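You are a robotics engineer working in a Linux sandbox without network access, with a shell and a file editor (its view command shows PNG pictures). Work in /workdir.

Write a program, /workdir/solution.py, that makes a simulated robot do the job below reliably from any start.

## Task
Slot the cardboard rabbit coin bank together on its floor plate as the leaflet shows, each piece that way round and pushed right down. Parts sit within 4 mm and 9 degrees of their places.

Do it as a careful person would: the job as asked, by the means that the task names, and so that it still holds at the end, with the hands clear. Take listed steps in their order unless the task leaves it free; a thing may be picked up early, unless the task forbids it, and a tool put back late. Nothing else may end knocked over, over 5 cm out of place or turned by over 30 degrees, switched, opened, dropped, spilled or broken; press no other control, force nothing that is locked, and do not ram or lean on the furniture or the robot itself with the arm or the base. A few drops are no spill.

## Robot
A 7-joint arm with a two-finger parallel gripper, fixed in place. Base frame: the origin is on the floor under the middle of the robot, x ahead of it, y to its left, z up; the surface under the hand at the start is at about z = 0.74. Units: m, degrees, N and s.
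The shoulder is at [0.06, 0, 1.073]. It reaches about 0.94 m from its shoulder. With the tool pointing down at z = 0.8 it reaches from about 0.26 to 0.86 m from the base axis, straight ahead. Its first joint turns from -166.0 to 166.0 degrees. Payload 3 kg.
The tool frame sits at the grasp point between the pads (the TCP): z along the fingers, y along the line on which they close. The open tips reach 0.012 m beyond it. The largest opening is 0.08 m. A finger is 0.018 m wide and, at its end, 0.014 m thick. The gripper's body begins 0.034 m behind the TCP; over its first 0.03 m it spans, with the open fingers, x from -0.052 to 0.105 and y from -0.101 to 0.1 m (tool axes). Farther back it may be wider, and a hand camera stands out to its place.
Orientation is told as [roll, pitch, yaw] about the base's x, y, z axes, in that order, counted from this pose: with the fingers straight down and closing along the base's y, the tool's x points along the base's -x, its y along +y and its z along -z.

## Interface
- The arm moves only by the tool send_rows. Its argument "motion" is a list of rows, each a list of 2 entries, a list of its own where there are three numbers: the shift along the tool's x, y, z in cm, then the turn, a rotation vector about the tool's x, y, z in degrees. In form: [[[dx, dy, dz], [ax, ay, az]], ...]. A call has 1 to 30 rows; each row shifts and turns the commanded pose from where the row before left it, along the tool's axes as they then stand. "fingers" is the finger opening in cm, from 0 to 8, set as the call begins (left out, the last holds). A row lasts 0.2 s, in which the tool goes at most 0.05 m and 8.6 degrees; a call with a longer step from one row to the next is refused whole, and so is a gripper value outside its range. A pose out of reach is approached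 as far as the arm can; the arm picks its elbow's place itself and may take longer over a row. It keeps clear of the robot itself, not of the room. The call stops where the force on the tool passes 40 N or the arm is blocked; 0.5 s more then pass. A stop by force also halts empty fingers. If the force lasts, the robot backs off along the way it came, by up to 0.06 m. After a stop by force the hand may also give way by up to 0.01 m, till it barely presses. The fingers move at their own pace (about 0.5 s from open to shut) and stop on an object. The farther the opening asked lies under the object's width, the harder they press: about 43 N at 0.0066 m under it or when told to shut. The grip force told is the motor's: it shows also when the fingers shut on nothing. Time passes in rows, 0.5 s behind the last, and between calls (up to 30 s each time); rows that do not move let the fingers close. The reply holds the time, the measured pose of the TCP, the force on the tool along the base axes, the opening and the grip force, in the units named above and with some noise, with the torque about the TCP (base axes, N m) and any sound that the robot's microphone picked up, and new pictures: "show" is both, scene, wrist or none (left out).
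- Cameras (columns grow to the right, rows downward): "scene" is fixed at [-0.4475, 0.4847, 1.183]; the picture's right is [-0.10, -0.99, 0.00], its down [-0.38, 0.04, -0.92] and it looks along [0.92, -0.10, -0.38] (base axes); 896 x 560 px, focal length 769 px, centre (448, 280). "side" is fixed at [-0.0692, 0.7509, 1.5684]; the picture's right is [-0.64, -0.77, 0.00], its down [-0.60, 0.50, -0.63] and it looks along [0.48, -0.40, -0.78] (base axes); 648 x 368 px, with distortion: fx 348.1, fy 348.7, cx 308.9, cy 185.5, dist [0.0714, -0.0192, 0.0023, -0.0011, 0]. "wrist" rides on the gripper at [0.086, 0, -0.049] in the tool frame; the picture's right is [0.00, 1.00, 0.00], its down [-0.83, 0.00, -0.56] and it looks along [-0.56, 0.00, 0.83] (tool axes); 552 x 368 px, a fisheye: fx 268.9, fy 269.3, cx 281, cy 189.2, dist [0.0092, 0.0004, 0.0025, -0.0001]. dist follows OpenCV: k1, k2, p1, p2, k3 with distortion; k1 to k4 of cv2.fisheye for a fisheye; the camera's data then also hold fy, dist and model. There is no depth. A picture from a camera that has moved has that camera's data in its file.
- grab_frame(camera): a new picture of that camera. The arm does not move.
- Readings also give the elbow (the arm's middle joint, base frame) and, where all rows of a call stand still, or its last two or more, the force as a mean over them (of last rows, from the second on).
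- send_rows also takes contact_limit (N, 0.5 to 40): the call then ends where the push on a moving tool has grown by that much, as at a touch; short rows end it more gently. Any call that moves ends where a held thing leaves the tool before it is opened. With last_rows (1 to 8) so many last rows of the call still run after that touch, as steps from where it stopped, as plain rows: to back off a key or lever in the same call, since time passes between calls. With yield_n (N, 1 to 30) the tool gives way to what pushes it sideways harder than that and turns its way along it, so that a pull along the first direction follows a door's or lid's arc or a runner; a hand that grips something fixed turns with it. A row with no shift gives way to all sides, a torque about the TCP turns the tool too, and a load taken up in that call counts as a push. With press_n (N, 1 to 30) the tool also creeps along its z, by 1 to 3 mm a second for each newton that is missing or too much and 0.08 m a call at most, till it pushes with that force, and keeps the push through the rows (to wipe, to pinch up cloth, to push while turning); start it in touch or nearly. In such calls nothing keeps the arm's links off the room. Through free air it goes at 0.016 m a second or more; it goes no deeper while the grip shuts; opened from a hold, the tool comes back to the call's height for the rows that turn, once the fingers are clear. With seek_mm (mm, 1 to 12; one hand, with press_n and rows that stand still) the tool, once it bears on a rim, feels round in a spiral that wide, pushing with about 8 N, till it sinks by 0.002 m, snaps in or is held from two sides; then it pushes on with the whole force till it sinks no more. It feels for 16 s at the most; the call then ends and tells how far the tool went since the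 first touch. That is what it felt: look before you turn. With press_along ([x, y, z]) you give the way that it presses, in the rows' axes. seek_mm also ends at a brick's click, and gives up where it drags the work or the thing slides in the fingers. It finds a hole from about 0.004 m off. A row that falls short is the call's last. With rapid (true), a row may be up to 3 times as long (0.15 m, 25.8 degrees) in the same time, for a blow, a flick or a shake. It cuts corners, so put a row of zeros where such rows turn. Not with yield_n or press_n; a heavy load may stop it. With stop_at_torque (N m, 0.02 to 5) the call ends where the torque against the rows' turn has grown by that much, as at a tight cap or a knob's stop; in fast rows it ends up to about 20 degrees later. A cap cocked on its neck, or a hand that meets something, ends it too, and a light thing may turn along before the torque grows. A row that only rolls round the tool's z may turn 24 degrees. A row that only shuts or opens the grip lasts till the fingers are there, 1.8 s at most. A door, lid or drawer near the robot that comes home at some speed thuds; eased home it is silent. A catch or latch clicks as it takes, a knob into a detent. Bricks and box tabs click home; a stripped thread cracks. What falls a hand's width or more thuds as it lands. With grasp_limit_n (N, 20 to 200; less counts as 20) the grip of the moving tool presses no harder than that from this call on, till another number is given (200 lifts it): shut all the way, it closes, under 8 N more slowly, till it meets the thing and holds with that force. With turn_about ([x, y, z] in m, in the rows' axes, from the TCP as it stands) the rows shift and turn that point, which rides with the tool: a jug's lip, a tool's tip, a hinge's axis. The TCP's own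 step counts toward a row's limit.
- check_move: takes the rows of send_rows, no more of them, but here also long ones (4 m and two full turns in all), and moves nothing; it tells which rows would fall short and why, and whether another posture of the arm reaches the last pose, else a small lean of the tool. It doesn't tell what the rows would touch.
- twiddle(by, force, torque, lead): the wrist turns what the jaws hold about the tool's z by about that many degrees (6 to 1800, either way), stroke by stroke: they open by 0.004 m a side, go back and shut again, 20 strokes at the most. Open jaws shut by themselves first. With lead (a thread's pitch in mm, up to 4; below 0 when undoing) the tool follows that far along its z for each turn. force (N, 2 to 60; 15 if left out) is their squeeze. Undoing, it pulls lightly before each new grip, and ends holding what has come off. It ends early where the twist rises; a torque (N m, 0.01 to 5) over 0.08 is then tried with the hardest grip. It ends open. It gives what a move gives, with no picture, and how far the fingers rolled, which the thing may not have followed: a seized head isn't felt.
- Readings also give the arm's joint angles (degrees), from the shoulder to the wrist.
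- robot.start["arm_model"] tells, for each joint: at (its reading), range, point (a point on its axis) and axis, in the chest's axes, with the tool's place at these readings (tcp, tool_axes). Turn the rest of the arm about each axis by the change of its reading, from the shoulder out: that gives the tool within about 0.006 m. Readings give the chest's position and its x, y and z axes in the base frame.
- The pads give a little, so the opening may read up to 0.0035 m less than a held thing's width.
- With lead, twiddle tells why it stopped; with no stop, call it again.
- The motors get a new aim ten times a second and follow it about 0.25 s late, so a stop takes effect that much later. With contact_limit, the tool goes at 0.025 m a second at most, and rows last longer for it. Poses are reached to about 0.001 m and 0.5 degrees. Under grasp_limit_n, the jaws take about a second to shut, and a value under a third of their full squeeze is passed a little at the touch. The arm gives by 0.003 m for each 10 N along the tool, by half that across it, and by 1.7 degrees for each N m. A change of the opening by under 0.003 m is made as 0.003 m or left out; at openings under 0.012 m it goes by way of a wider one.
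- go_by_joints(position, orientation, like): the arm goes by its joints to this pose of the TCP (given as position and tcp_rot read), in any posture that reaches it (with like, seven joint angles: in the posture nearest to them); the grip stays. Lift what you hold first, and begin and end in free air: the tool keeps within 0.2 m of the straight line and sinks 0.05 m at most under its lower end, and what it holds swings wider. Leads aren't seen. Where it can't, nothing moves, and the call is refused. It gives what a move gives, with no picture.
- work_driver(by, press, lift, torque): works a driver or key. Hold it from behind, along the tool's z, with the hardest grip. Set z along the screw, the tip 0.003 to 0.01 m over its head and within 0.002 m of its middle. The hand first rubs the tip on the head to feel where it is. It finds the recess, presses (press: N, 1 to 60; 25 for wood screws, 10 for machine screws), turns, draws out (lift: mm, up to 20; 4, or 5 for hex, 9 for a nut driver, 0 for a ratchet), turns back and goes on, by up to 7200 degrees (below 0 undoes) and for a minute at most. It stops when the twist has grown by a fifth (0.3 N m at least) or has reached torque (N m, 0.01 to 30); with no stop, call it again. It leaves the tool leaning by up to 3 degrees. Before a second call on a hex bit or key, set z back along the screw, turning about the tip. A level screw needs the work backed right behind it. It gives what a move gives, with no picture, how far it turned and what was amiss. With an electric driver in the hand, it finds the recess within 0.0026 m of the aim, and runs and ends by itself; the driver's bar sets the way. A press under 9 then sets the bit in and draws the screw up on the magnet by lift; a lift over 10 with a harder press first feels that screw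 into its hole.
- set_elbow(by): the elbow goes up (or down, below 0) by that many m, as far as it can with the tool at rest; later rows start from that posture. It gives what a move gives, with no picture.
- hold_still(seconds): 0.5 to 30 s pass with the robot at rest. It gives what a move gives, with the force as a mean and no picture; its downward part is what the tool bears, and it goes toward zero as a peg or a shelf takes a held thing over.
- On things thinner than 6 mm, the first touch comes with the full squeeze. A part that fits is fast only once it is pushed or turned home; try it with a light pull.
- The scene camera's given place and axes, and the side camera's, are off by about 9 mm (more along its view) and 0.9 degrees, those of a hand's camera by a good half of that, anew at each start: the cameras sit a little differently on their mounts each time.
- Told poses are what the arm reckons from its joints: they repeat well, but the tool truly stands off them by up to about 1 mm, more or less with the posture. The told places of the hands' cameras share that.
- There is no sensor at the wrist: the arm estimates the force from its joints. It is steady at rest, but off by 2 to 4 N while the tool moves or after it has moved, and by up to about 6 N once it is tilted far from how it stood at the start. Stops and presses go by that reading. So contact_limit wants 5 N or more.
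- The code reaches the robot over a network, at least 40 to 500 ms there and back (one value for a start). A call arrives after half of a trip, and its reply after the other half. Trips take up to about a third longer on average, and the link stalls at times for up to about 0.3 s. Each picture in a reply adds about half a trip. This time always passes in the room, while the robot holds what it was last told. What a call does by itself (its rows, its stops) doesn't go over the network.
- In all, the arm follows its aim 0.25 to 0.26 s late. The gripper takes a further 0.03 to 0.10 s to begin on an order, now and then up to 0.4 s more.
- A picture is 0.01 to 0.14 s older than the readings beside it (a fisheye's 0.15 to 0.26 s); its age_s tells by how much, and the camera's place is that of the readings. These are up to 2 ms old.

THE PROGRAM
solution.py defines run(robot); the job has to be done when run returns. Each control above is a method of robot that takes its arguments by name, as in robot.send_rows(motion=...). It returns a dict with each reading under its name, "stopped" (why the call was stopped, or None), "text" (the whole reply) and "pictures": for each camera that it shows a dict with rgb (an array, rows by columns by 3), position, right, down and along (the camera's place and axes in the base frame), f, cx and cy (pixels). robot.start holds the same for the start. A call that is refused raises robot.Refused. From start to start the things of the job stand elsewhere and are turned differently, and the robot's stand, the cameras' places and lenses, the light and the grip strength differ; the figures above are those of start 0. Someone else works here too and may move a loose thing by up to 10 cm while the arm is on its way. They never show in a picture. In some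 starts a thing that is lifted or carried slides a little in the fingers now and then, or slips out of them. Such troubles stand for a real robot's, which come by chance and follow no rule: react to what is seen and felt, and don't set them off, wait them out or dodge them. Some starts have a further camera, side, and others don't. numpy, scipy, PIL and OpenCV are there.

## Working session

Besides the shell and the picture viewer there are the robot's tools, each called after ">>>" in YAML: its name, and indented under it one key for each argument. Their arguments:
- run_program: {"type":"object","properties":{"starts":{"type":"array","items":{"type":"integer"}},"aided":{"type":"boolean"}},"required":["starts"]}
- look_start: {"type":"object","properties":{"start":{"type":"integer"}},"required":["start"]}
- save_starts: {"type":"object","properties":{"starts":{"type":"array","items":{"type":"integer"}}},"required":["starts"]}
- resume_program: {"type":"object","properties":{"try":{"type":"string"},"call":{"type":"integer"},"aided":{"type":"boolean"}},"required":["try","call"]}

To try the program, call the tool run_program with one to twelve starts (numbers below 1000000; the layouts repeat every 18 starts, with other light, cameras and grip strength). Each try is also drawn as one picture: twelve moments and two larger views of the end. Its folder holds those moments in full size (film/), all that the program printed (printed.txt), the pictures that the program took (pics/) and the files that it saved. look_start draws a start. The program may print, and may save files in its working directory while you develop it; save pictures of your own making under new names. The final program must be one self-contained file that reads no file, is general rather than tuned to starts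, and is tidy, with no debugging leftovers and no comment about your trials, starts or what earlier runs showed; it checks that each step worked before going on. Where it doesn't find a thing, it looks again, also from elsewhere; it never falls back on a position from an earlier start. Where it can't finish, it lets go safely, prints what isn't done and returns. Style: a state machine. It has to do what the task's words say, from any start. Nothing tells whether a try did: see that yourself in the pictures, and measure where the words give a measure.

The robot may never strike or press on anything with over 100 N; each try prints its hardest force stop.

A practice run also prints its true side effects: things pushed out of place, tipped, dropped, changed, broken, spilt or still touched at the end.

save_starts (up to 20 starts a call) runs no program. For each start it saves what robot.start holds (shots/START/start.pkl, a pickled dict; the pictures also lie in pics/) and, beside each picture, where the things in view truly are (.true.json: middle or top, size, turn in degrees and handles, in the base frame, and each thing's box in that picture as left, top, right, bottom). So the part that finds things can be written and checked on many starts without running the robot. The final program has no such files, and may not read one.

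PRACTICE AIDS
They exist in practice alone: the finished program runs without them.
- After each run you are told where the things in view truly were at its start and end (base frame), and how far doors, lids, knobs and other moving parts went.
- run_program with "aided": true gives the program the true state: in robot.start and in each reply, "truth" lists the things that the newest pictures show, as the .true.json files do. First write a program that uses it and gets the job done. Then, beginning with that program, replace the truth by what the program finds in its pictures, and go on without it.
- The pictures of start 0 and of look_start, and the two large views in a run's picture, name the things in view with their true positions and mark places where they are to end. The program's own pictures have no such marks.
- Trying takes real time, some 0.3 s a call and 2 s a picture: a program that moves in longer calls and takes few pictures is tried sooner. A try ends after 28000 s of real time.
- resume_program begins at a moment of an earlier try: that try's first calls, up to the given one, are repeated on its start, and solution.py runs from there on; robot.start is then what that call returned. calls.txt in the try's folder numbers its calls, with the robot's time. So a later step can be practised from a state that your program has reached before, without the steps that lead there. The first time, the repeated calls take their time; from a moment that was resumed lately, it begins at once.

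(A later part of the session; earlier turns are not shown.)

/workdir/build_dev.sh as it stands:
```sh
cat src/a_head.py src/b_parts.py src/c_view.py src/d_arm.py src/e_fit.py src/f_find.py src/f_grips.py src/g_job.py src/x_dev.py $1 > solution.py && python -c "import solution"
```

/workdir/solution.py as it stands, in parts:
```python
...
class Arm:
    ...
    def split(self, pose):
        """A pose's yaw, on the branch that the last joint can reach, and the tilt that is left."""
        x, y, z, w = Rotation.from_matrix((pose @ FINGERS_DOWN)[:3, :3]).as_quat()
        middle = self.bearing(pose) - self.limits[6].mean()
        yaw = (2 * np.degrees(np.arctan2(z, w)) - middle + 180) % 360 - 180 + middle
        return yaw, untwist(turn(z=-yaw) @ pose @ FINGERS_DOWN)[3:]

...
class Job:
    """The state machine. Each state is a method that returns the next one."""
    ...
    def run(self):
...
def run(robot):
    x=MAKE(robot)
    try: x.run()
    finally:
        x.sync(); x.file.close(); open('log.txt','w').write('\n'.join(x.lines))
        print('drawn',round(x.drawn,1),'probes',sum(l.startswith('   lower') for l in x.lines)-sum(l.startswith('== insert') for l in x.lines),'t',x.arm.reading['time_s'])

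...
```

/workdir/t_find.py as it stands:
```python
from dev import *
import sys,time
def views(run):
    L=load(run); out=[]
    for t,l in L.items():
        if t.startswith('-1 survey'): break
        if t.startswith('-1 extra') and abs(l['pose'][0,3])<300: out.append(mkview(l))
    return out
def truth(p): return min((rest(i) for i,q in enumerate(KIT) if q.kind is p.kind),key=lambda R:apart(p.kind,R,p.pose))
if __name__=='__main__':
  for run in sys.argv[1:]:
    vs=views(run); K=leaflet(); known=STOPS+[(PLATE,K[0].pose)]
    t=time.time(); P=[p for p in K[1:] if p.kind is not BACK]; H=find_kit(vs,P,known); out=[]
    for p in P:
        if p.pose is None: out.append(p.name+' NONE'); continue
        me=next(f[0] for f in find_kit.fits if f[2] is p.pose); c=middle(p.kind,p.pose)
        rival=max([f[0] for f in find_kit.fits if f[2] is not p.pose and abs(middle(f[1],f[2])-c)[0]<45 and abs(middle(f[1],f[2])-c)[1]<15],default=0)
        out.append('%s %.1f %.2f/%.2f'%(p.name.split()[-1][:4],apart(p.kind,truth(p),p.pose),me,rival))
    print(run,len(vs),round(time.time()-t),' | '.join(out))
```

```bash
cd /workdir; cat src/f_find.py src/f_grips.py src/x_dev.py src/x_drop.py src/x_slide.py
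```

```text
# ---------------------------------------------------------------- finding pieces

CELL = 2.0


class Space:
    """What views tell of a box of the board frame. A cell is -0.5 where one of them sees the
    board or table through it, 0 where they see known bodies, 1 where they all see something else.
    Views in which a cell stands against the room can only tell that it is empty."""

    def __init__(self, views, known, low, high):
        self.low = np.array(low, float)
        self.xs, self.ys, self.zs = (np.arange(a, b, CELL) for a, b in zip(low, high))
        images = [np.dstack([view.filled(), 1 - view.cover(known), view.fingers]) for view in views]
        self.cells = np.stack([self.layer(views, images, y) for y in self.ys], 1)

    def layer(self, views, images, y):
        points = np.stack(np.broadcast_arrays(self.xs[:, None], y, self.zs), -1)
        solid, novel, count = 1, 0, 0
        for view, image in zip(views, images):
            pixels = view.project(points)
            filled, unknown, fingers = np.moveaxis(sample(image, pixels), -1, 0)
            shown = view.shows(pixels) & (fingers == 0) & (norm(points - view.pose[:3, 3], axis=-1) < 480)
            solid = np.minimum(solid, np.where(shown, filled, 1))
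            shown &= view.against_board(points)
            novel, count = novel + shown * unknown, count + shown
        return np.float32(solid * (count >= 2) * (novel / np.maximum(count, 1) + 0.5) - 0.5)

    def at(self, points):
        return ndimage.map_coordinates(self.cells, np.moveaxis((points - self.low) / CELL, -1, 0), order=1, cval=-0.5)

    def match(self, kind, poses):
        """Near 1 for poses at which a piece is filled, with nothing new just outside its outline."""
        inside, ring = (np.einsum("nij,pj->npi", poses[:, :3, :3], points) + poses[:, None, :3, 3]
                        for points in (kind.inside, kind.ring))
        return self.at(inside).mean(1) - np.maximum(self.at(ring), 0).mean(1)


def stencils(inside):
    """The weights of Space.match for a shape's picture: on its inside and on a ring round it."""
    ring = ndimage.binary_dilation(inside, iterations=3) & ~inside
    return np.stack([inside / inside.sum(), ring / -ring.sum()])


def standing_places(space, kind):
    """Likely poses of a piece that stands in a holder along the board, with their scores."""
    above = space.zs > 11
    cells = space.cells[..., above]
    cells = cells - 0.25 * (np.roll(cells, 5, 1) + np.roll(cells, -5, 1) + 1)
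    waves = np.fft.rfft([cells, np.maximum(cells, 0)], axis=1)
    window = np.stack(np.broadcast_arrays(np.fft.ifftshift(space.xs - space.xs[len(space.xs) // 2])[:, None],
                                          0, space.zs[above]), -1)
    found = []
    for yaw, pitch in product((0,) if kind.mirrored else (0, 180), (-15, 0, 15)):
        pose = turn(z=yaw) @ turn(y=pitch)
        pose = shift(z=HOLDER_FLOOR - apply(pose, kind.rim)[:, 2].min()) @ pose
        weights = np.fft.rfft(stencils(kind.covers(apply(inv(pose), window))), axis=1).conj()
        score = np.fft.irfft(np.einsum("skyz,skz->ky", waves, weights), len(space.xs), axis=0)
        for i, j in np.argwhere((score == ndimage.maximum_filter(score, 11)) & (score > 0)):
            found.append((score[i, j], shift(space.xs[i], space.ys[j]) @ pose))
    return sorted(found, key=lambda item: -item[0])


def planes_through(space, count=3):
    """For each of the largest new lumps and each way that a card may face, the fullest plane."""
    lumps = ndimage.gaussian_filter(np.maximum(space.cells, 0) ** 2, 6)
    cells = np.argwhere(space.cells > 0.2)
    points, weights = space.low + CELL * cells, space.cells[tuple(cells.T)]
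    for _ in range(count):
        if len(points) < 30:
            return
        centre = points[lumps[tuple(cells.T)].argmax()]
        near = norm(points - centre, axis=1) < 75
        for tilt in range(0, 91, 10):
            for yaw in np.linspace(0, 360, 1 + round(35 * np.sin(np.radians(tilt))), endpoint=False):
                plane = shift(*centre) @ turn(z=yaw) @ turn(x=tilt) @ FLAT
                layers = np.int32((points[near] - centre) @ plane[:3, 1] / CELL + 40.5)
                fullest = np.convolve(np.bincount(layers, weights[near], 81), (1, 2, 1), "same").argmax()
                yield plane @ shift(y=CELL * (fullest - 40))
        cells, points, weights = cells[~near], points[~near], weights[~near]


def climb(space, kind, pose):
    """The best matching pose near a guess, and its score."""
    chance = np.random.default_rng(0)
    for size in np.geomspace(4, 0.6, 10):
        steps = np.tile(np.eye(4), (40, 1, 1))
        steps[1:, :3, :3] = Rotation.from_rotvec(chance.normal(0, size, (39, 3)), degrees=True).as_matrix()
        steps[1:, :3, 3] = chance.normal(0, size / 2, (39, 3))
        poses = pose @ shift(*kind.centre) @ steps @ shift(*-kind.centre)
        scores = space.match(kind, poses)
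        pose = poses[scores.argmax()]
    return scores.max(), pose


def loose_places(space, kind):
    """Likely poses of a piece that may lie or lean in any way, with their scores."""
    steps = np.fft.ifftshift(np.arange(-48, 48) * 2.5)
    window = np.stack(np.broadcast_arrays(steps[:, None], 0, steps), -1)
    spins = [turn(y=spin) @ turn(z=flip) @ shift(*-kind.centre)
             for spin in range(0, 360, 12) for flip in ((0,) if kind.mirrored else (0, 180))]
    weights = np.fft.rfft2([stencils(kind.covers(apply(inv(spin), window))) for spin in spins]).conj()
    found = []
    for plane in planes_through(space):
        cells = space.at(apply(plane, window))
        score = np.fft.irfft2((np.fft.rfft2([cells, np.maximum(cells, 0)]) * weights).sum(1))
        for spin in np.argsort(-score.max((1, 2)))[:3]:
            i, j = np.unravel_index(score[spin].argmax(), cells.shape)
            found.append((score[spin, i, j], plane @ shift(*window[i, j]) @ spins[spin]))
    found = [climb(space, kind, pose) for _, pose in distinct(kind, found, 40, 8)]
    return distinct(kind, found, 12, 4)


def apart(kind, a, b):
    """How far a piece's outline lies from itself between two poses."""
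    return norm(apply(a, kind.rim) - apply(b, kind.rim), axis=1).max()


def distinct(kind, found, count, spacing):
    """The best of scored poses that lie well apart."""
    kept = []
    for score, pose in sorted(found, key=lambda item: -item[0]):
        if len(kept) < count and all(apart(kind, pose, other) > spacing for _, other in kept):
            kept.append((score, pose))
    return kept


def find_kit(views, pieces, known):
    """Sets the poses of pieces that stand in holders, the surest first; gives the holders."""
    space = Space(views, known, (-420, BOARD_Y[0], 10), (420, BOARD_Y[1], 120))
    fits, holders = [], []
    for kind in dict.fromkeys(piece.kind for piece in pieces):
        for score, pose in standing_places(space, kind)[:5]:
            pose, share = fit_outline(views, kind, pose, ROUGHLY_STANDING, known + holder(kind, pose), WIDE)
            fits.append((score + share, kind, pose))
    find_kit.fits = fits  #DBG
    for rating, kind, pose in sorted(fits, key=lambda fit: -fit[0]):
        piece = next((piece for piece in pieces if piece.kind is kind and piece.pose is None), None)
        taken = cloud(known + holders)[::3, :2]
        if piece and rating > 0.75 and norm(apply(pose, kind.rim[::6])[:, None, :2] - taken, axis=2).min() > 10:
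            piece.pose = pose
            holders += holder(kind, pose)
    return holders


def levelled(kind, pose):
    """The pose laid flat on the board, the plate or a holder, if it is nearly so; else None."""
    centre, normal = apply(pose, kind.centre), pose[:3, 1] * np.sign(pose[2, 1])
    level = min((0, PLATE_TOP, kind.holder), key=lambda level: abs(level + 3 - centre[2]))
    if normal[2] < np.cos(np.radians(4)) or abs(level + 3 - centre[2]) > 2.5:
        return None
    righted = turn(*np.degrees(np.cross(normal, (0, 0, 1)))) @ shift(*-centre) @ pose
    return shift(*centre[:2], level + CARD / 2) @ righted


def supported(kind, pose, known):
    """Whether a piece at a pose can rest on the board, a holder or a known body."""
    skin = apply(pose, kind.skin)
    return -8 < skin[:, 2].min() < 12 or KDTree(cloud(known)).query(skin)[0].min() < 5


def find_loose(views, kind, known, low, high, hints=(), least=0.7):
    """The pose of a piece that lies, leans or stands anyhow within a box, or None."""
    space, fits = Space(views, known, low, high), []
    for pose in [pose for _, pose in loose_places(space, kind)] + list(hints):
        pose, share = fit_outline(views, kind, pose, FREE, known, WIDE)
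        flat = levelled(kind, pose)
        if flat is not None:
            pose = fit_outline(views, kind, flat, LYING, known)[0]
        if share > 0.25 and overlap(kind, pose, known) < 0.15 and supported(kind, pose, known):
            fits.append((share + space.match(kind, pose[None])[0], pose))
            fits[-1] = (Rated(fits[-1][0], share), pose)  #DBG
    find_loose.fits = distinct(kind, fits, 4, 4)  #DBG
    rating, pose = max(fits, key=lambda fit: fit[0], default=(0, None))
    return pose if rating > least else None
class Rated(float):  #DBG
    def __new__(c, v, share): o = float.__new__(c, v); o.share = share; return o  #DBG


# ---------------------------------------------------------------- gripping a piece that is not in its holder

MOST_TILT, MOST_SLANT = 68, 33
PAD = np.array(list(product(range(-8, 9, 4), [0], range(-6, 11, 4))))


def upright(heading):
    return turn(z=heading) @ turn(x=180)


def tilt(tool):
    return np.degrees(np.arccos(np.clip(-tool[2, 2], -1, 1)))


def wide(grip):
    """The opening with which the fingers come to a grip."""
    return min(grip.span + 11.5, 80)


def lowest(tool, opening):
    """The height of the hand's lowest point."""
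    return apply(tool, box_corners(hand_boxes(opening)))[..., 2].min()


def face_grips(kind):
    """Grips across the card from all round its outline, each with a measure of its flaws."""
    for lean in range(-180, 180, 10):
        rim = apply(turn(y=-lean), kind.rim)
        for x, depth in product(np.arange(rim[:, 0].min() + 6, rim[:, 0].max() - 5, 9), (2, 12, 22)):
            spot = apply(turn(y=lean), (x, 0, rim[abs(rim[:, 0] - x) < 9, 2].max() - depth))
            for heading in (0, 180):
                grip = by_faces(spot[0], spot[2], lean, heading)
                covered = kind.covers(apply(grip.pose, PAD)).mean()
                if covered > 0.4:
                    yield grip, 20 * (1 - covered) + 0.1 * norm(spot - kind.centre)


def pinches(kind, width):
    """Where pads so wide can pinch a piece's outline: the place between them, the span, and the
    angle of friction that it takes to keep the piece from sliding or turning out."""
    outline = np.vstack([kind.rim + part * kind.along for part in (-0.8, -0.4, 0, 0.4, 0.8)])
    for spin in range(0, 180, 3):
        x, _, z = apply(turn(y=-spin), outline).T
        levels = np.arange(z.min() + 1, z.max() + 1, 1.5)
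        met = abs(z - levels[:, None]) < max(width / 2, 2)
        left, right = np.where(met, x, np.inf).min(1), np.where(met, x, -np.inf).max(1)
        spans = right - left
        for i in range(1, len(levels) - 1):
            slope = max(abs(side[i - 1:i + 2] - side[i]).max() for side in (left, right)) / 1.5
            if 8 < spans[i] < 77 and slope < 1:
                contacts = [z[met[i] & (abs(x - side[i]) < 0.3)] for side in (left, right)]
                skew = max(contacts[0].min() - contacts[1].max(), contacts[1].min() - contacts[0].max(), 0) / spans[i]
                slant = np.degrees(np.arctan(skew) + np.arctan(slope))
                if slant < MOST_SLANT:
                    yield turn(y=spin) @ shift(left[i] + spans[i] / 2, 0, levels[i]), spans[i], slant


def edge_grips(kind):
    """Pinches with the fingertips so deep under the card's middle, each with a measure of its flaws."""
    for lean, (depth, shallow) in product((-50, -25, 0, 25), ((1.3, 15), (6, 0))):
        slope = np.tan(np.radians(abs(lean)))
        ahead, behind = ((depth + 1) * slope, (depth + 1) / slope) if lean else (9, 9)
        tip = shift(np.sign(lean) * (behind - ahead) / 2, 0, -depth) @ turn(y=lean) @ upright(0)
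        rated = [(shallow + slant ** 2 / 6 + 0.3 * norm(between[:3, 3] - kind.centre) + 3 * max(span - 70, 0), between, span)
                 for between, span, slant in pinches(kind, ahead + behind)]
        kept = []
        for flaw, between, span in sorted(rated, key=lambda pinch: pinch[0]):
            if all(np.hypot(*gap(between, other)) > 9 for other in kept):
                kept.append(between)
                for side, heading in product((0, 180), (-90, 90)):
                    pose = between @ turn(z=side) @ inv(FLAT) @ turn(z=heading) @ tip @ shift(-9 * np.sign(lean), 0, -12)
                    yield Grip(pose, span), 15 + flaw


def stances(kind):
    """The poses in which a piece can lie or stand on the board, over the origin."""
    for side in (0, 180):
        yield shift(z=CARD / 2) @ turn(y=side) @ FLAT @ shift(*-kind.centre)
    hull = cv2.approxPolyDP(np.float32(kind.corners[ConvexHull(kind.corners).vertices]), 0.8, True)[:, 0]
    for a, b in zip(hull, np.roll(hull, -1, 0)):
        if kind is not BACK and 3 < (kind.centre[::2] - a) @ unit(b - a) < norm(b - a) - 3:
            pose = turn(y=np.degrees(np.arctan2(*(b - a)[::-1]))) @ shift(*-kind.centre)
            yield shift(z=-apply(pose, kind.rim)[:, 2].min()) @ pose


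def easiest(efforts):
    """The indices of the finite efforts, from the least up."""
    order = np.argsort(efforts, axis=None)[:np.isfinite(efforts).sum()]
    return zip(*np.unravel_index(order, efforts.shape))


class Regrips:
    """The ways from stance to stance that lead a piece to its seat, which is stance 0. For each stance,
    `effort` tells what is still to do from it and `onward` with which grip that begins."""

    def __init__(self, piece):
        kind = piece.kind
        rated = [(grip, flaw) for grip, flaw in (*face_grips(kind), *edge_grips(kind))
                 if clearance(grip.pose, wide(grip), kind.skin[::2]) > 1]
        self.grips, self.stances = [grip for grip, _ in rated], [piece.seat, *stances(kind)]
        self.flaws = np.array([flaw for _, flaw in rated])
        self.leavings = np.array([self.leaving(stance, self.grips) for stance in self.stances])
        built = cloud((other.kind, other.seat) for other in takewhile(lambda other: other.name != piece.name, leaflet()))
        for index in np.flatnonzero(np.isfinite(self.leavings[0])):
            grip = self.grips[index]
            if kind is BACK or clearance(piece.seat @ grip.pose, wide(grip), built[::2]) < 2:
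                self.leavings[0, index] = np.inf
        usual = np.array([self.leaving(stance, kind.grips, 0) for stance in self.stances])
        self.effort, self.onward = usual.min(1), [kind.grips[best] for best in usual.argmin(1)]
        self.effort[0] = 40
        taking = [self.leaving(stance, self.grips, 0) + self.flaws + 60 for stance in self.stances]
        for _, index in product(range(4), range(1, len(self.stances))):
            efforts = taking[index] + (self.leavings + self.effort[:, None]).min(0)
            if efforts.min() < self.effort[index]:
                self.effort[index], self.onward[index] = efforts.min(), self.grips[efforts.argmin()]

    @staticmethod
    def leaving(stance, grips, most_short=None):
        """The effort of leaving a piece in a stance with each grip. The hand may have to stop short of the board."""
        if most_short is None:
            most_short = 20 if abs(stance[2, 1]) > 0.9 else 1
        tools = [stance @ grip.pose for grip in grips]
        tilts = np.array([tilt(tool) for tool in tools])
        short = np.array([max(0.3 - lowest(tool, wide(grip)), 0) if lean < MOST_TILT else np.inf
                          for tool, grip, lean in zip(tools, grips, tilts)])
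        return np.where(short <= most_short, 3 * short + 0.1 * tilts + np.maximum(tilts - 50, 0), np.inf)

    def distrust(self, grip, stance):
        """Puts a way that has been tried, and the grips like its grip, behind the others."""
        self.effort[stance] += 40
        self.flaws += [30 * (abs(other.span - grip.span) < 1 and gap(other.pose, grip.pose)[0] < 25) for other in self.grips]

    def ways_from(self, poses):
        """Numbers of one of the poses, of a stance and of a grip that leads from the one to the other, the easiest first."""
        taking = np.array([self.leaving(pose, self.grips, 0) + self.flaws for pose in poses])
        return easiest(taking[:, None] + self.leavings + self.effort[:, None])

    def stances_for(self, grip):
        """Numbers of the stances on the board in which a grip can leave the piece, the easiest first."""
        efforts = np.array([self.leaving(stance, [grip])[0] for stance in self.stances]) + self.effort
        return [stance for stance, in easiest(efforts) if stance]


regrips = cache(Regrips)


def ways_out(kind, pose, world):
    """Level shifts that take a piece clear of other bodies and keep it on the board, the best first."""
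    skin = apply(pose, kind.skin[::2])
    higher, around = KDTree(world[world[:, 2] > skin[:, 2].min() + 1.5]), KDTree(world[:, :2])
    least = min(higher.query(skin)[0].min(), 3) - 0.7
    options = []
    for bearing in range(0, 360, 15):
        for length in range(6, 121, 6):
            way = apply(turn(z=bearing), (length, 0, 0))
            moved = skin + way
            on_board = (moved[:, :2] > (BOARD_X[0], BOARD_Y[0])) & (moved[:, :2] < (BOARD_X[1], BOARD_Y[1]))
            if higher.query(moved)[0].min() < least - 1.5 * (length < 10):
                break
            if length % 18 == 0 and on_board.all():
                free = np.minimum(around.query(moved[:, :2])[0], 40)
                options.append((free.mean() + free.min() - 0.1 * length, way))
    return [way for _, way in sorted(options, key=lambda option: -option[0])]


def touches(kind, pose, world):
    """Tool poses in which the shut fingertips bear on a piece from above and meet nothing else, the best first."""
    skin, options = apply(pose, kind.skin[::2]), []
    for spot, lean, heading in product(kind.inside[::len(kind.inside) // 9], (0, 25, -25, -42), range(0, 360, 15)):
        touch = (shift(*apply(pose, spot) + (0, 0, CARD / 2)) @ turn(z=heading) @ turn(y=lean)
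                 @ upright(0) @ shift(-9 * np.sign(lean), 0, -12))
        if clearance(touch, 0, skin) > -3:
            free = clearance(touch, 0, world)
            options += [(min(free, 6) - abs(lean) / 20 - norm(spot - kind.centre) / 8, touch)] * int(free > 0.5)
    return [touch for _, touch in sorted(options, key=lambda option: -option[0])]

import pickle,sys,time
np.set_printoptions(precision=1,suppress=True,linewidth=200)
class Spy:
    def __init__(s,robot,job): s.robot=robot; s.job=job; s.start=robot.start; s.Refused=robot.Refused
    def go_by_joints(s,**o): s.job.say('   joints'); return s.robot.go_by_joints(**o)
    def send_rows(s,motion,**o):
        j=s.job; R=j.hook(motion,o) or s.robot.send_rows(motion=motion,**o)
        j.say('   call',len(motion),{k:v for k,v in o.items() if v!='none'},'t',R['time_s'],'F',R['wrist_force'],'w',R['gripper_width'],R['grasp_force'],'j',R['joint angles'],'STOP '+R['stopped'] if R['stopped'] else '',
              [l for l in R['text'].split('\n') if l.split(':')[0] not in ('time_s','position','tcp_rot','wrist_force','wrist_torque','gripper_width','grasp_force','joint angles','elbow',"joints allow a turn about the tool's z of",'chest position','chest axes','truth','mean force') and not l.startswith('stop')] or '')
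        return R
class Dev(Job):
    def __init__(s,robot):
        s.tags=[]; s.lines=[]; s.state='start'; s.count={}; s.real=robot; s.file=open('log.pks','wb')
        super().__init__(Spy(robot,s))
    def hook(s,motion,o): return None
    def say(s,*a): s.lines.append(' '.join(str(x) for x in a)[:700])
    def enter(s,state):
        s.state=state.__name__; s.say('==',s.state,s.piece.name if s.piece else '')
        if s.state=='grasp': s.say('   grip span',round(s.grip.span,1),'tool',untwist(s.piece.pose@s.grip.pose@turn(x=180)),'aside',None if s.aside is None else untwist(s.aside))
    def note(s,tag,a,b,q): s.say('  ',tag,untwist(inv(a)@b),round(float(q),2))
    def found(s,pose):
        for r,P in find_loose.fits: s.say('   found %.2f share %.2f'%(r,r.share),middle(s.piece.kind,P),'n',(100*P[:3,1]).round())
    def picture(s,*a,**o):
        v=super().picture(*a,**o); R=s.arm.reading
        i=s.pieces.index(s.piece)-1 if s.piece else -1; key='%d %s'%(i,s.state); n=s.count[key]=s.count.get(key,-1)+1
        s.sync()
        s.last=(dict(tag=key+str(n),cast=v.cast,pic=R['pictures']['wrist'],tool=s.arm.pose,opening=s.arm.opening,pose=v.pose,pred=v.pose,E=s.mount,truth=R.get('truth'),hold=s.hold,time=R['time_s'],poses=[p.pose for p in s.pieces],seated=[p.seated for p in s.pieces],
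                     fixtures=[(k.corners,2*k.half,P) for k,P in s.fixtures]),v)
        s.say('   pic',key+str(n))
        return v
    def scene_picture(s,*a):
        v=super().scene_picture(*a); R=s.arm.reading
        i=s.pieces.index(s.piece)-1 if s.piece else -1; key='%d scene'%i; n=s.count[key]=s.count.get(key,-1)+1; s.sync()
        pickle.dump(dict(tag=key+str(n),cast=1,pic=R['pictures']['scene'],tool=s.arm.pose,here=s.here,opening=s.arm.opening,pose=v.pose,told=v.told,hold=s.hold,slid=s.true,truth=R.get('truth'),poses=[p.pose for p in s.pieces],
                     fixtures=[(k.corners,2*k.half,P) for k,P in s.fixtures]),s.file)
        return v
    true=None
    def measured(s,hold,share):
        if hold is not None: s.say('   measured',untwist(hold@inv(s.hold))[[0,2,4]],'share %.2f'%share,'at',s.here[:3,3].round(),'' if s.true is None else 'err %s'%untwist(hold@inv(s.true))[[0,2,4]])
    last=None
    def sync(s):
        if s.last: s.last[0]['pose']=s.last[1].pose; pickle.dump(s.last[0],s.file); s.last=None
MAKE=Dev
def run(robot):
    x=MAKE(robot)
    try: x.run()
    finally:
        x.sync(); x.file.close(); open('log.txt','w').write('\n'.join(x.lines))
        print('drawn',round(x.drawn,1),'probes',sum(l.startswith('   lower') for l in x.lines)-sum(l.startswith('== insert') for l in x.lines),'t',x.arm.reading['time_s'])

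class Trial(Dev):
    def __init__(s,robot):
        super().__init__(robot); seed=int(abs(robot.start['position'][0]*1e4)+robot.start['pictures']['wrist']['rgb'].sum())
        s.rng=np.random.default_rng(seed+SALT); s.res=[]; s.setup()
    def run(s):
        state=s.locate
        while state:
            s.enter(state)
            try: state=state()
            except Surprise as e:
                s.say('!!',e); s.res.append(str(e)[:14]); s.setbacks+=1
                state=s.recover if s.setbacks<=MOST_SETBACKS else s.push_back
            if state in (s.stand_aside,s.drag): s.res.append(state.__name__[-5:].strip('_'))
            if state==s.push_back and s.piece is not None and not s.piece.seated:
                s.res.append('GAVE UP')
                if s.holding or any(s.piece.name in p.into for p in s.pieces): break
                s.piece.seated=True; s.piece.pose=shift(0,900)@FLAT; state=s.choose
        print(' '.join(s.res).replace('stopped in row','stop')); print('undone',[p.name for p in s.pieces if not p.seated][:1])
class Drop(Trial):
    """lets chosen pieces fall once during the carry"""
    def setup(s): s.todo=set(s.rng.choice([5,6,7,8,9,10,11,12,13,15,16,1,2,3],DROPS,replace=False).tolist())|{14}
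    def hook(s,motion,o):
        if s.state!='carry' or s.pieces.index(s.piece) not in s.todo or len(motion)<12: return None
        s.todo.discard(s.pieces.index(s.piece)); n=int(s.rng.integers(5,len(motion)-5)); s.res.append('| %s %d/%d'%(s.piece.name,n,len(motion)))
        s.real.send_rows(motion=motion[:n]); s.real.send_rows(motion=motion[n:n+3],fingers=min(s.grip.span+30,80)/10)
        R=dict(s.real.send_rows(motion=[STILL]*3,fingers=0)); R['stopped']='.'; return R
DROPS=2; SALT=0
MAKE=Drop

class Slide(Dev):
    """takes chosen pieces askew once, as if they had slid in the fingers"""
    def __init__(s,robot):
        super().__init__(robot); seed=int(abs(robot.start['position'][0]*1e4)+robot.start['pictures']['wrist']['rgb'].sum())
        s.rng=np.random.default_rng(seed); s.res=[]
        s.todo=set(s.rng.choice([1,2,3,4,6,7,8,9,10,11,12,13,15,16],SLIDES,replace=False).tolist())
    def carry(s):
        i=s.pieces.index(s.piece)
        if not s.measures: s.true=None
        if i in s.todo:
            s.todo.discard(i); k=s.piece.kind; tool=s.piece.seat@inv(s.hold)
            c=apply(s.piece.seat,k.centre)-tool[:3,3]; ax=np.cross(unit(c),(0,0,-1)); hang=np.degrees(np.arcsin(min(norm(ax),1)))
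            th=s.rng.uniform(.3,1)*hang; d=s.rng.uniform(3,16); W=cloud(s.bodies(s.piece))
            for _ in range(8):
                slid=shift(z=-d)@displaced(tool,np.r_[0,0,0,unit(ax)*th])@s.hold
                g=Grip(inv(slid)@tool,CARD)
                if k.covers(apply(g.pose,PAD)).mean()<0.4: d*=0.7
                elif not s.fits(W,0,(s.piece.pose,g)) or clearance(g.pose,12,k.skin)<0: th*=0.8
                else: break
            s.go(fingers=1.5); s.go((s.piece.pose@g.pose,5)); s.go(fingers=0)
            s.true=inv(g.pose)
            s.res.append('%s slid %.0f/%.0f'%(s.piece.name,d,th)); s.say('!! slid',d,th)
        return super().carry()
    def run(s):
        state=s.locate
        while state:
            s.enter(state)
            try: state=state()
            except Surprise as e:
                s.say('!!',e); s.res.append('%s:%s'%(s.piece.name if s.piece else '',str(e)[:14])); s.setbacks+=1
                state=s.recover if s.setbacks<=MOST_SETBACKS else s.leave
            if state==s.stand_aside: s.res.append('aside')
            if state==s.push_back and s.piece is not None and not s.piece.seated: s.res.append('GAVE UP'); break
        print(' | '.join(s.res)); print('undone',[p.name for p in s.pieces if not p.seated][:1])
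SLIDES=8
MAKE=Slide
```

```bash
cd /workdir; sed -n 350,385p src/g_job.py; cat t_find2.py; cat t_loose2.py; cat lg2.sh; ls runs | tail -40 | tr '\n' ' '
```

```text
                place = shift(x, y) @ turn(z=yaw) @ pose
                if self.fits(world, 4, (short @ place, grip), (place, onward)):
                    return short @ place
        return None

    def grasp(self):
        piece, grip = self.piece, self.grip
        tool, self.taken = piece.pose @ grip.pose, piece.pose
        between = apply(inv(grip.pose), piece.kind.rim)
        above = tool @ shift(z=min(between[abs(between[:, 0]) < 20, 2].min() - 20, -20))
        self.look(*self.way_to(above), fingers=wide(grip) / 10)
        self.go((tool, 5), contact_limit=10)
        for _ in range(3):
            if not self.feel(fingers=0, grasp_limit_n=200 if grip.span == CARD else 20):
                break
            self.go(fingers=wide(grip) / 10)
            self.go((tool, 5), contact_limit=10)
        off = untwist(inv(self.here) @ tool)
        self.hold = twist(off * (1, 0, 1, 0, 1, 0)) @ inv(grip.pose)
        if not self.holding:
            raise Surprise("not in the fingers")
        self.held, self.measures = self.picture(), 0
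        return self.carry if self.aside is None else self.stand_aside

    def place(self):
        """The piece's seat as the pieces that it slots into really stand."""
        piece, planned, real = self.piece, [], []
        for other in self.pieces:
            if other.name in piece.into:
                foot = apply(other.seat, apply(inv(other.seat), piece.seat[:3, 3]) * (1, 0, 1))
                joint = [foot, foot + (0, 0, piece.kind.entry)]
                planned += list(apply(inv(piece.seat), joint))
                real += list(apply(other.pose @ inv(other.seat), joint))
        six = solve(lambda six: (apply(piece.seat @ twist(six), planned) - real).ravel(), np.zeros(6), 20, rounds=2)
        return piece.seat @ twist(six)

from t_find import *
for run in sys.argv[1:]:
    L=load(run); vs=[mkview(l) for t,l in L.items() if t.startswith('-1 survey')][:8]
    K=leaflet(); known=STOPS+[(PLATE,K[0].pose)]
    t=time.time(); P=[p for p in K[1:] if p.kind is not BACK]; H=find_kit(vs,P,known); out=[]
    for p in P:
        if p.pose is None: out.append(p.name+' NONE'); continue
        me=next(f[0] for f in find_kit.fits if f[2] is p.pose); c=middle(p.kind,p.pose)
        rival=max([f[0] for f in find_kit.fits if f[2] is not p.pose and abs(middle(f[1],f[2])-c)[0]<45 and abs(middle(f[1],f[2])-c)[1]<15],default=0)
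        out.append('%s %.1f %.2f/%.2f'%(p.name.split()[-1][:4],apart(p.kind,truth(p),p.pose),me,rival))
    print(run,len(vs),round(time.time()-t),' | '.join(out))
from dev import *
import sys,time
from multiprocessing import Pool
def known(l,i):
    H=[holder(p.kind,rest(n)) for n,p in enumerate(KIT)]; H=sum(H,[]) if isinstance(H[0],list) else H
    return STOPS+H+[(p.kind,P) for n,(p,P) in enumerate(zip(leaflet(),l['poses'])) if P is not None and n-1!=i]
def one(f):
    i,ls,(x,y),T=pickle.load(open(f,'rb')); k=KIT[i].kind; t=time.time(); vs=[mkview(l) for l in ls]
    find_loose(vs,k,known(ls[-1],i),(x-140,y-140,0),(x+140,y+140,210),[rest(i)]+[shift(z=h)@KIT[i].seat for h in np.arange(0,k.entry+8,5)],0.45)
    F=[(r,norm(middle(k,P)-T)) for r,P in find_loose.fits]; tol=4+3*(k in(EAR,CARROT,MUZZLE,FOOT,PAW,TAIL,WHISKERS,FACE))
    ok=bool(F) and F[0][1]<tol
    return ok,'%s %-14s %-8s %s %s'%('ok ' if ok else 'BAD',f[8:-4],KIT[i].name[-8:],T.round().astype(int),' '.join('%.2f/%.2f@%.0f'%(r,r.share,d) for r,d in F[:1 if ok else 3])),float(F[0][0]) if F else 0,time.time()-t
if __name__=='__main__':
    fs=sorted(glob.glob('tmp/eps/*%s*.pkl'%(sys.argv[1] if sys.argv[1:] else '')))
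    R=Pool(2).map(one,fs,1)
    print('\n'.join(r[1] for r in R if not r[0] or r[2]<0.9)); print(sum(r[0] for r in R),'of',len(R),'t',np.mean([r[3] for r in R]).round(1))
grep -v "^   pic" runs/$1/log.txt | sed -n "/== carry $2/,\$p" | grep "!!\|found\|examine \[\|grip span\|lower\|down \[\|STOP\|verify \[\|== push\|drag \[\|touch \[\|measured\|grasp_limit\|== choose" | grep -v "force on the tool changed by" | sed '/== choose/q' | awk '/found/{n++; if(n>1)next} !/found/{n=0} /lower/{printf " L%.0f",$NF; l=1; next} /grasp_limit/{sub(/.* w /,"w "); sub(/ j .*/,""); printf " %s",$0; l=1; next} /examine \[/{printf " ex %s",$NF; l=1; next} /down \[/{printf " down"; l=1; next} /!!/{printf " %s",substr($0,1,22); l=1; next} /grip span/{printf "%s",$0; l=1; next} {if(l)print ""; printf "%s",$0; l=1}' | sed 's/ j \[[^]]*\]//; s/; the commanded.*//; s/\([0-9]\)\.[0-9]\?\([] ]\)/\1\2/g; s/  */ /g; s/grip span/G/; s/share //; s/found//' | cut -c1-210 | head -${3:-40}; echo
022_start7 023_start400 023_start401 023_start402 023_start403 023_start404 023_start405 023_start406 023_start407 023_start408 023_start409 023_start410 023_start411 024_start0 025_start3 026_start0 027_start400 027_start402 027_start403 027_start404 027_start405 027_start410 028_start308 028_start316 028_start328 028_start348 029_start316 029_start400 029_start402 029_start403 029_start404 029_start405 030_start400 030_start401 030_start402 030_start403 030_start404 030_start405 030_start410 030_start411 
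```

```bash
cd /workdir; export OMP_NUM_THREADS=1; (python t_find2.py 023_start400 023_start402 023_start404 030_start401 > tmp/f2a.txt &  python t_find2.py 028_start308 028_start316 023_start409 023_start411 > tmp/f2b.txt; wait); cat tmp/f2a.txt tmp/f2b.txt
```

```text
023_start400 8 13 flan 0.8 1.54/1.17 | flan 0.7 1.48/0.88 | ches 0.8 1.39/0.61 | rump 0.4 1.33/0.78 | tail 0.6 1.16/0.75 | foot 0.4 1.07/0.67 | foot 0.6 1.03/0.65 | paw 0.4 1.29/0.81 | paw 0.7 1.22/0.91 | carr 2.1 1.13/0.90 | muzz 1.2 1.03/0.00 | face 0.6 1.08/0.00 | whis 1.0 1.23/0.95 | ear 1.1 1.36/0.72 | ear 1.1 1.20/0.00
023_start402 8 13 flan 0.4 1.53/1.10 | flan 0.5 1.33/0.60 | ches 0.4 1.39/0.56 | rump 0.6 1.26/0.82 | tail 0.4 1.19/0.86 | foot 0.8 1.24/0.63 | foot 0.8 1.17/0.64 | paw 0.4 1.28/0.91 | paw 0.4 1.27/0.86 | carr 1.0 1.30/1.11 | muzz 0.5 1.06/0.49 | face 0.3 1.13/0.61 | whis 0.7 1.17/0.96 | ear 1.3 1.37/0.74 | ear 1.0 1.20/0.00
023_start404 8 11 flan 0.4 1.56/0.90 | flan 0.7 1.48/1.12 | ches 0.3 1.35/0.00 | rump 0.6 1.33/0.77 | tail 0.6 1.22/0.74 | foot 0.6 1.11/0.65 | foot 0.4 1.00/0.60 | paw 0.2 1.28/0.87 | paw 0.6 1.19/0.90 | carr 1.6 1.18/0.84 | muzz 0.8 1.06/0.00 | face 0.4 1.07/0.00 | whis 0.9 1.24/0.92 | ear 1.3 1.31/0.70 | ear 1.0 1.23/0.00
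030_start401 8 11 flan 0.7 1.55/0.86 | flan 0.7 1.50/1.14 | ches 0.7 1.36/0.55 | rump 0.4 1.33/0.77 | tail 0.7 1.20/0.77 | foot 0.8 1.07/0.66 | foot 0.2 1.06/0.67 | paw 0.5 1.33/0.79 | paw 0.7 1.19/0.94 | carr 0.9 1.13/0.91 | muzz 1.2 0.99/0.00 | face 0.7 1.06/0.00 | whis 1.2 1.18/0.74 | ear 1.1 1.35/0.71 | ear 1.1 1.16/0.00
028_start308 8 13 flan 0.6 1.50/1.09 | flan 0.6 1.42/0.84 | ches 0.5 1.12/0.58 | rump 0.5 1.27/0.75 | tail 0.3 1.05/0.78 | foot 1.1 1.15/0.65 | foot 0.9 1.04/0.65 | paw 0.3 1.22/0.85 | paw 0.4 1.21/0.79 | carr 1.2 1.25/1.06 | muzz 0.8 1.02/0.47 | face 0.6 1.10/0.62 | whis 0.6 1.11/0.82 | ear 1.2 1.32/0.68 | ear 1.0 1.10/0.00
028_start316 8 13 flan 0.5 1.42/1.03 | flan 0.5 1.35/0.62 | ches 0.5 1.32/0.58 | rump 0.5 1.30/0.78 | tail 0.4 1.10/0.83 | foot 0.8 1.20/0.62 | foot 0.5 1.04/0.67 | paw 0.5 1.27/0.92 | paw 0.3 1.26/0.89 | carr 2.1 1.27/1.05 | muzz 0.8 1.06/0.50 | face 0.4 1.13/0.62 | whis 1.1 1.15/0.97 | ear 1.3 1.40/0.72 | ear 1.0 1.18/0.00
023_start409 8 10 flan 0.4 1.54/1.19 | flan 0.4 1.51/0.87 | ches 0.4 1.23/0.59 | rump 0.5 1.33/0.77 | tail 0.4 1.12/0.77 | foot 0.9 1.18/0.65 | foot 0.5 1.08/0.70 | paw 0.6 1.27/0.86 | paw 0.5 1.26/0.86 | carr 2.1 1.35/1.02 | muzz 0.8 1.05/0.45 | face 0.4 1.13/0.61 | whis 0.5 1.17/0.97 | ear 1.3 1.38/0.74 | ear 1.1 1.21/0.00
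023_start411 8 11 flan 0.5 1.50/0.85 | flan 0.7 1.49/0.88 | ches 0.6 1.36/0.54 | rump 0.4 1.33/0.76 | tail 0.4 1.16/0.81 | foot 0.6 1.14/0.66 | foot 0.2 1.06/0.69 | paw 0.5 1.30/0.84 | paw 0.7 1.28/0.90 | carr 1.5 1.33/1.07 | muzz 1.0 1.11/0.48 | face 0.6 1.13/0.53 | whis 1.0 1.15/0.91 | ear 1.4 1.38/0.72 | ear 1.1 1.20/0.00
```

```bash
cd /workdir; cp -r src tmp/src_v6; cat > build_final.py <<'EOF'
import re
text = "".join(open(f"src/{n}.py").read() for n in "a_head b_parts c_view d_arm e_fit f_find f_grips g_job".split())
text = "".join(l for l in text.splitlines(True) if "#DBG" not in l)
text = text.rstrip("\n") + "\n\n\ndef run(robot):\n    Job(robot).run()\n"
text = re.sub(r"\n{4,}", "\n\n\n", text)
open("solution.py", "w").write(text)
import solution
print(len(text.splitlines()), "lines")
EOF
python build_final.py; sed -i 's/if share > 0.25 and overlap/if share > 0.33 and overlap/' src/f_find.py; sh build_dev.sh
```

```text
1778 lines
```

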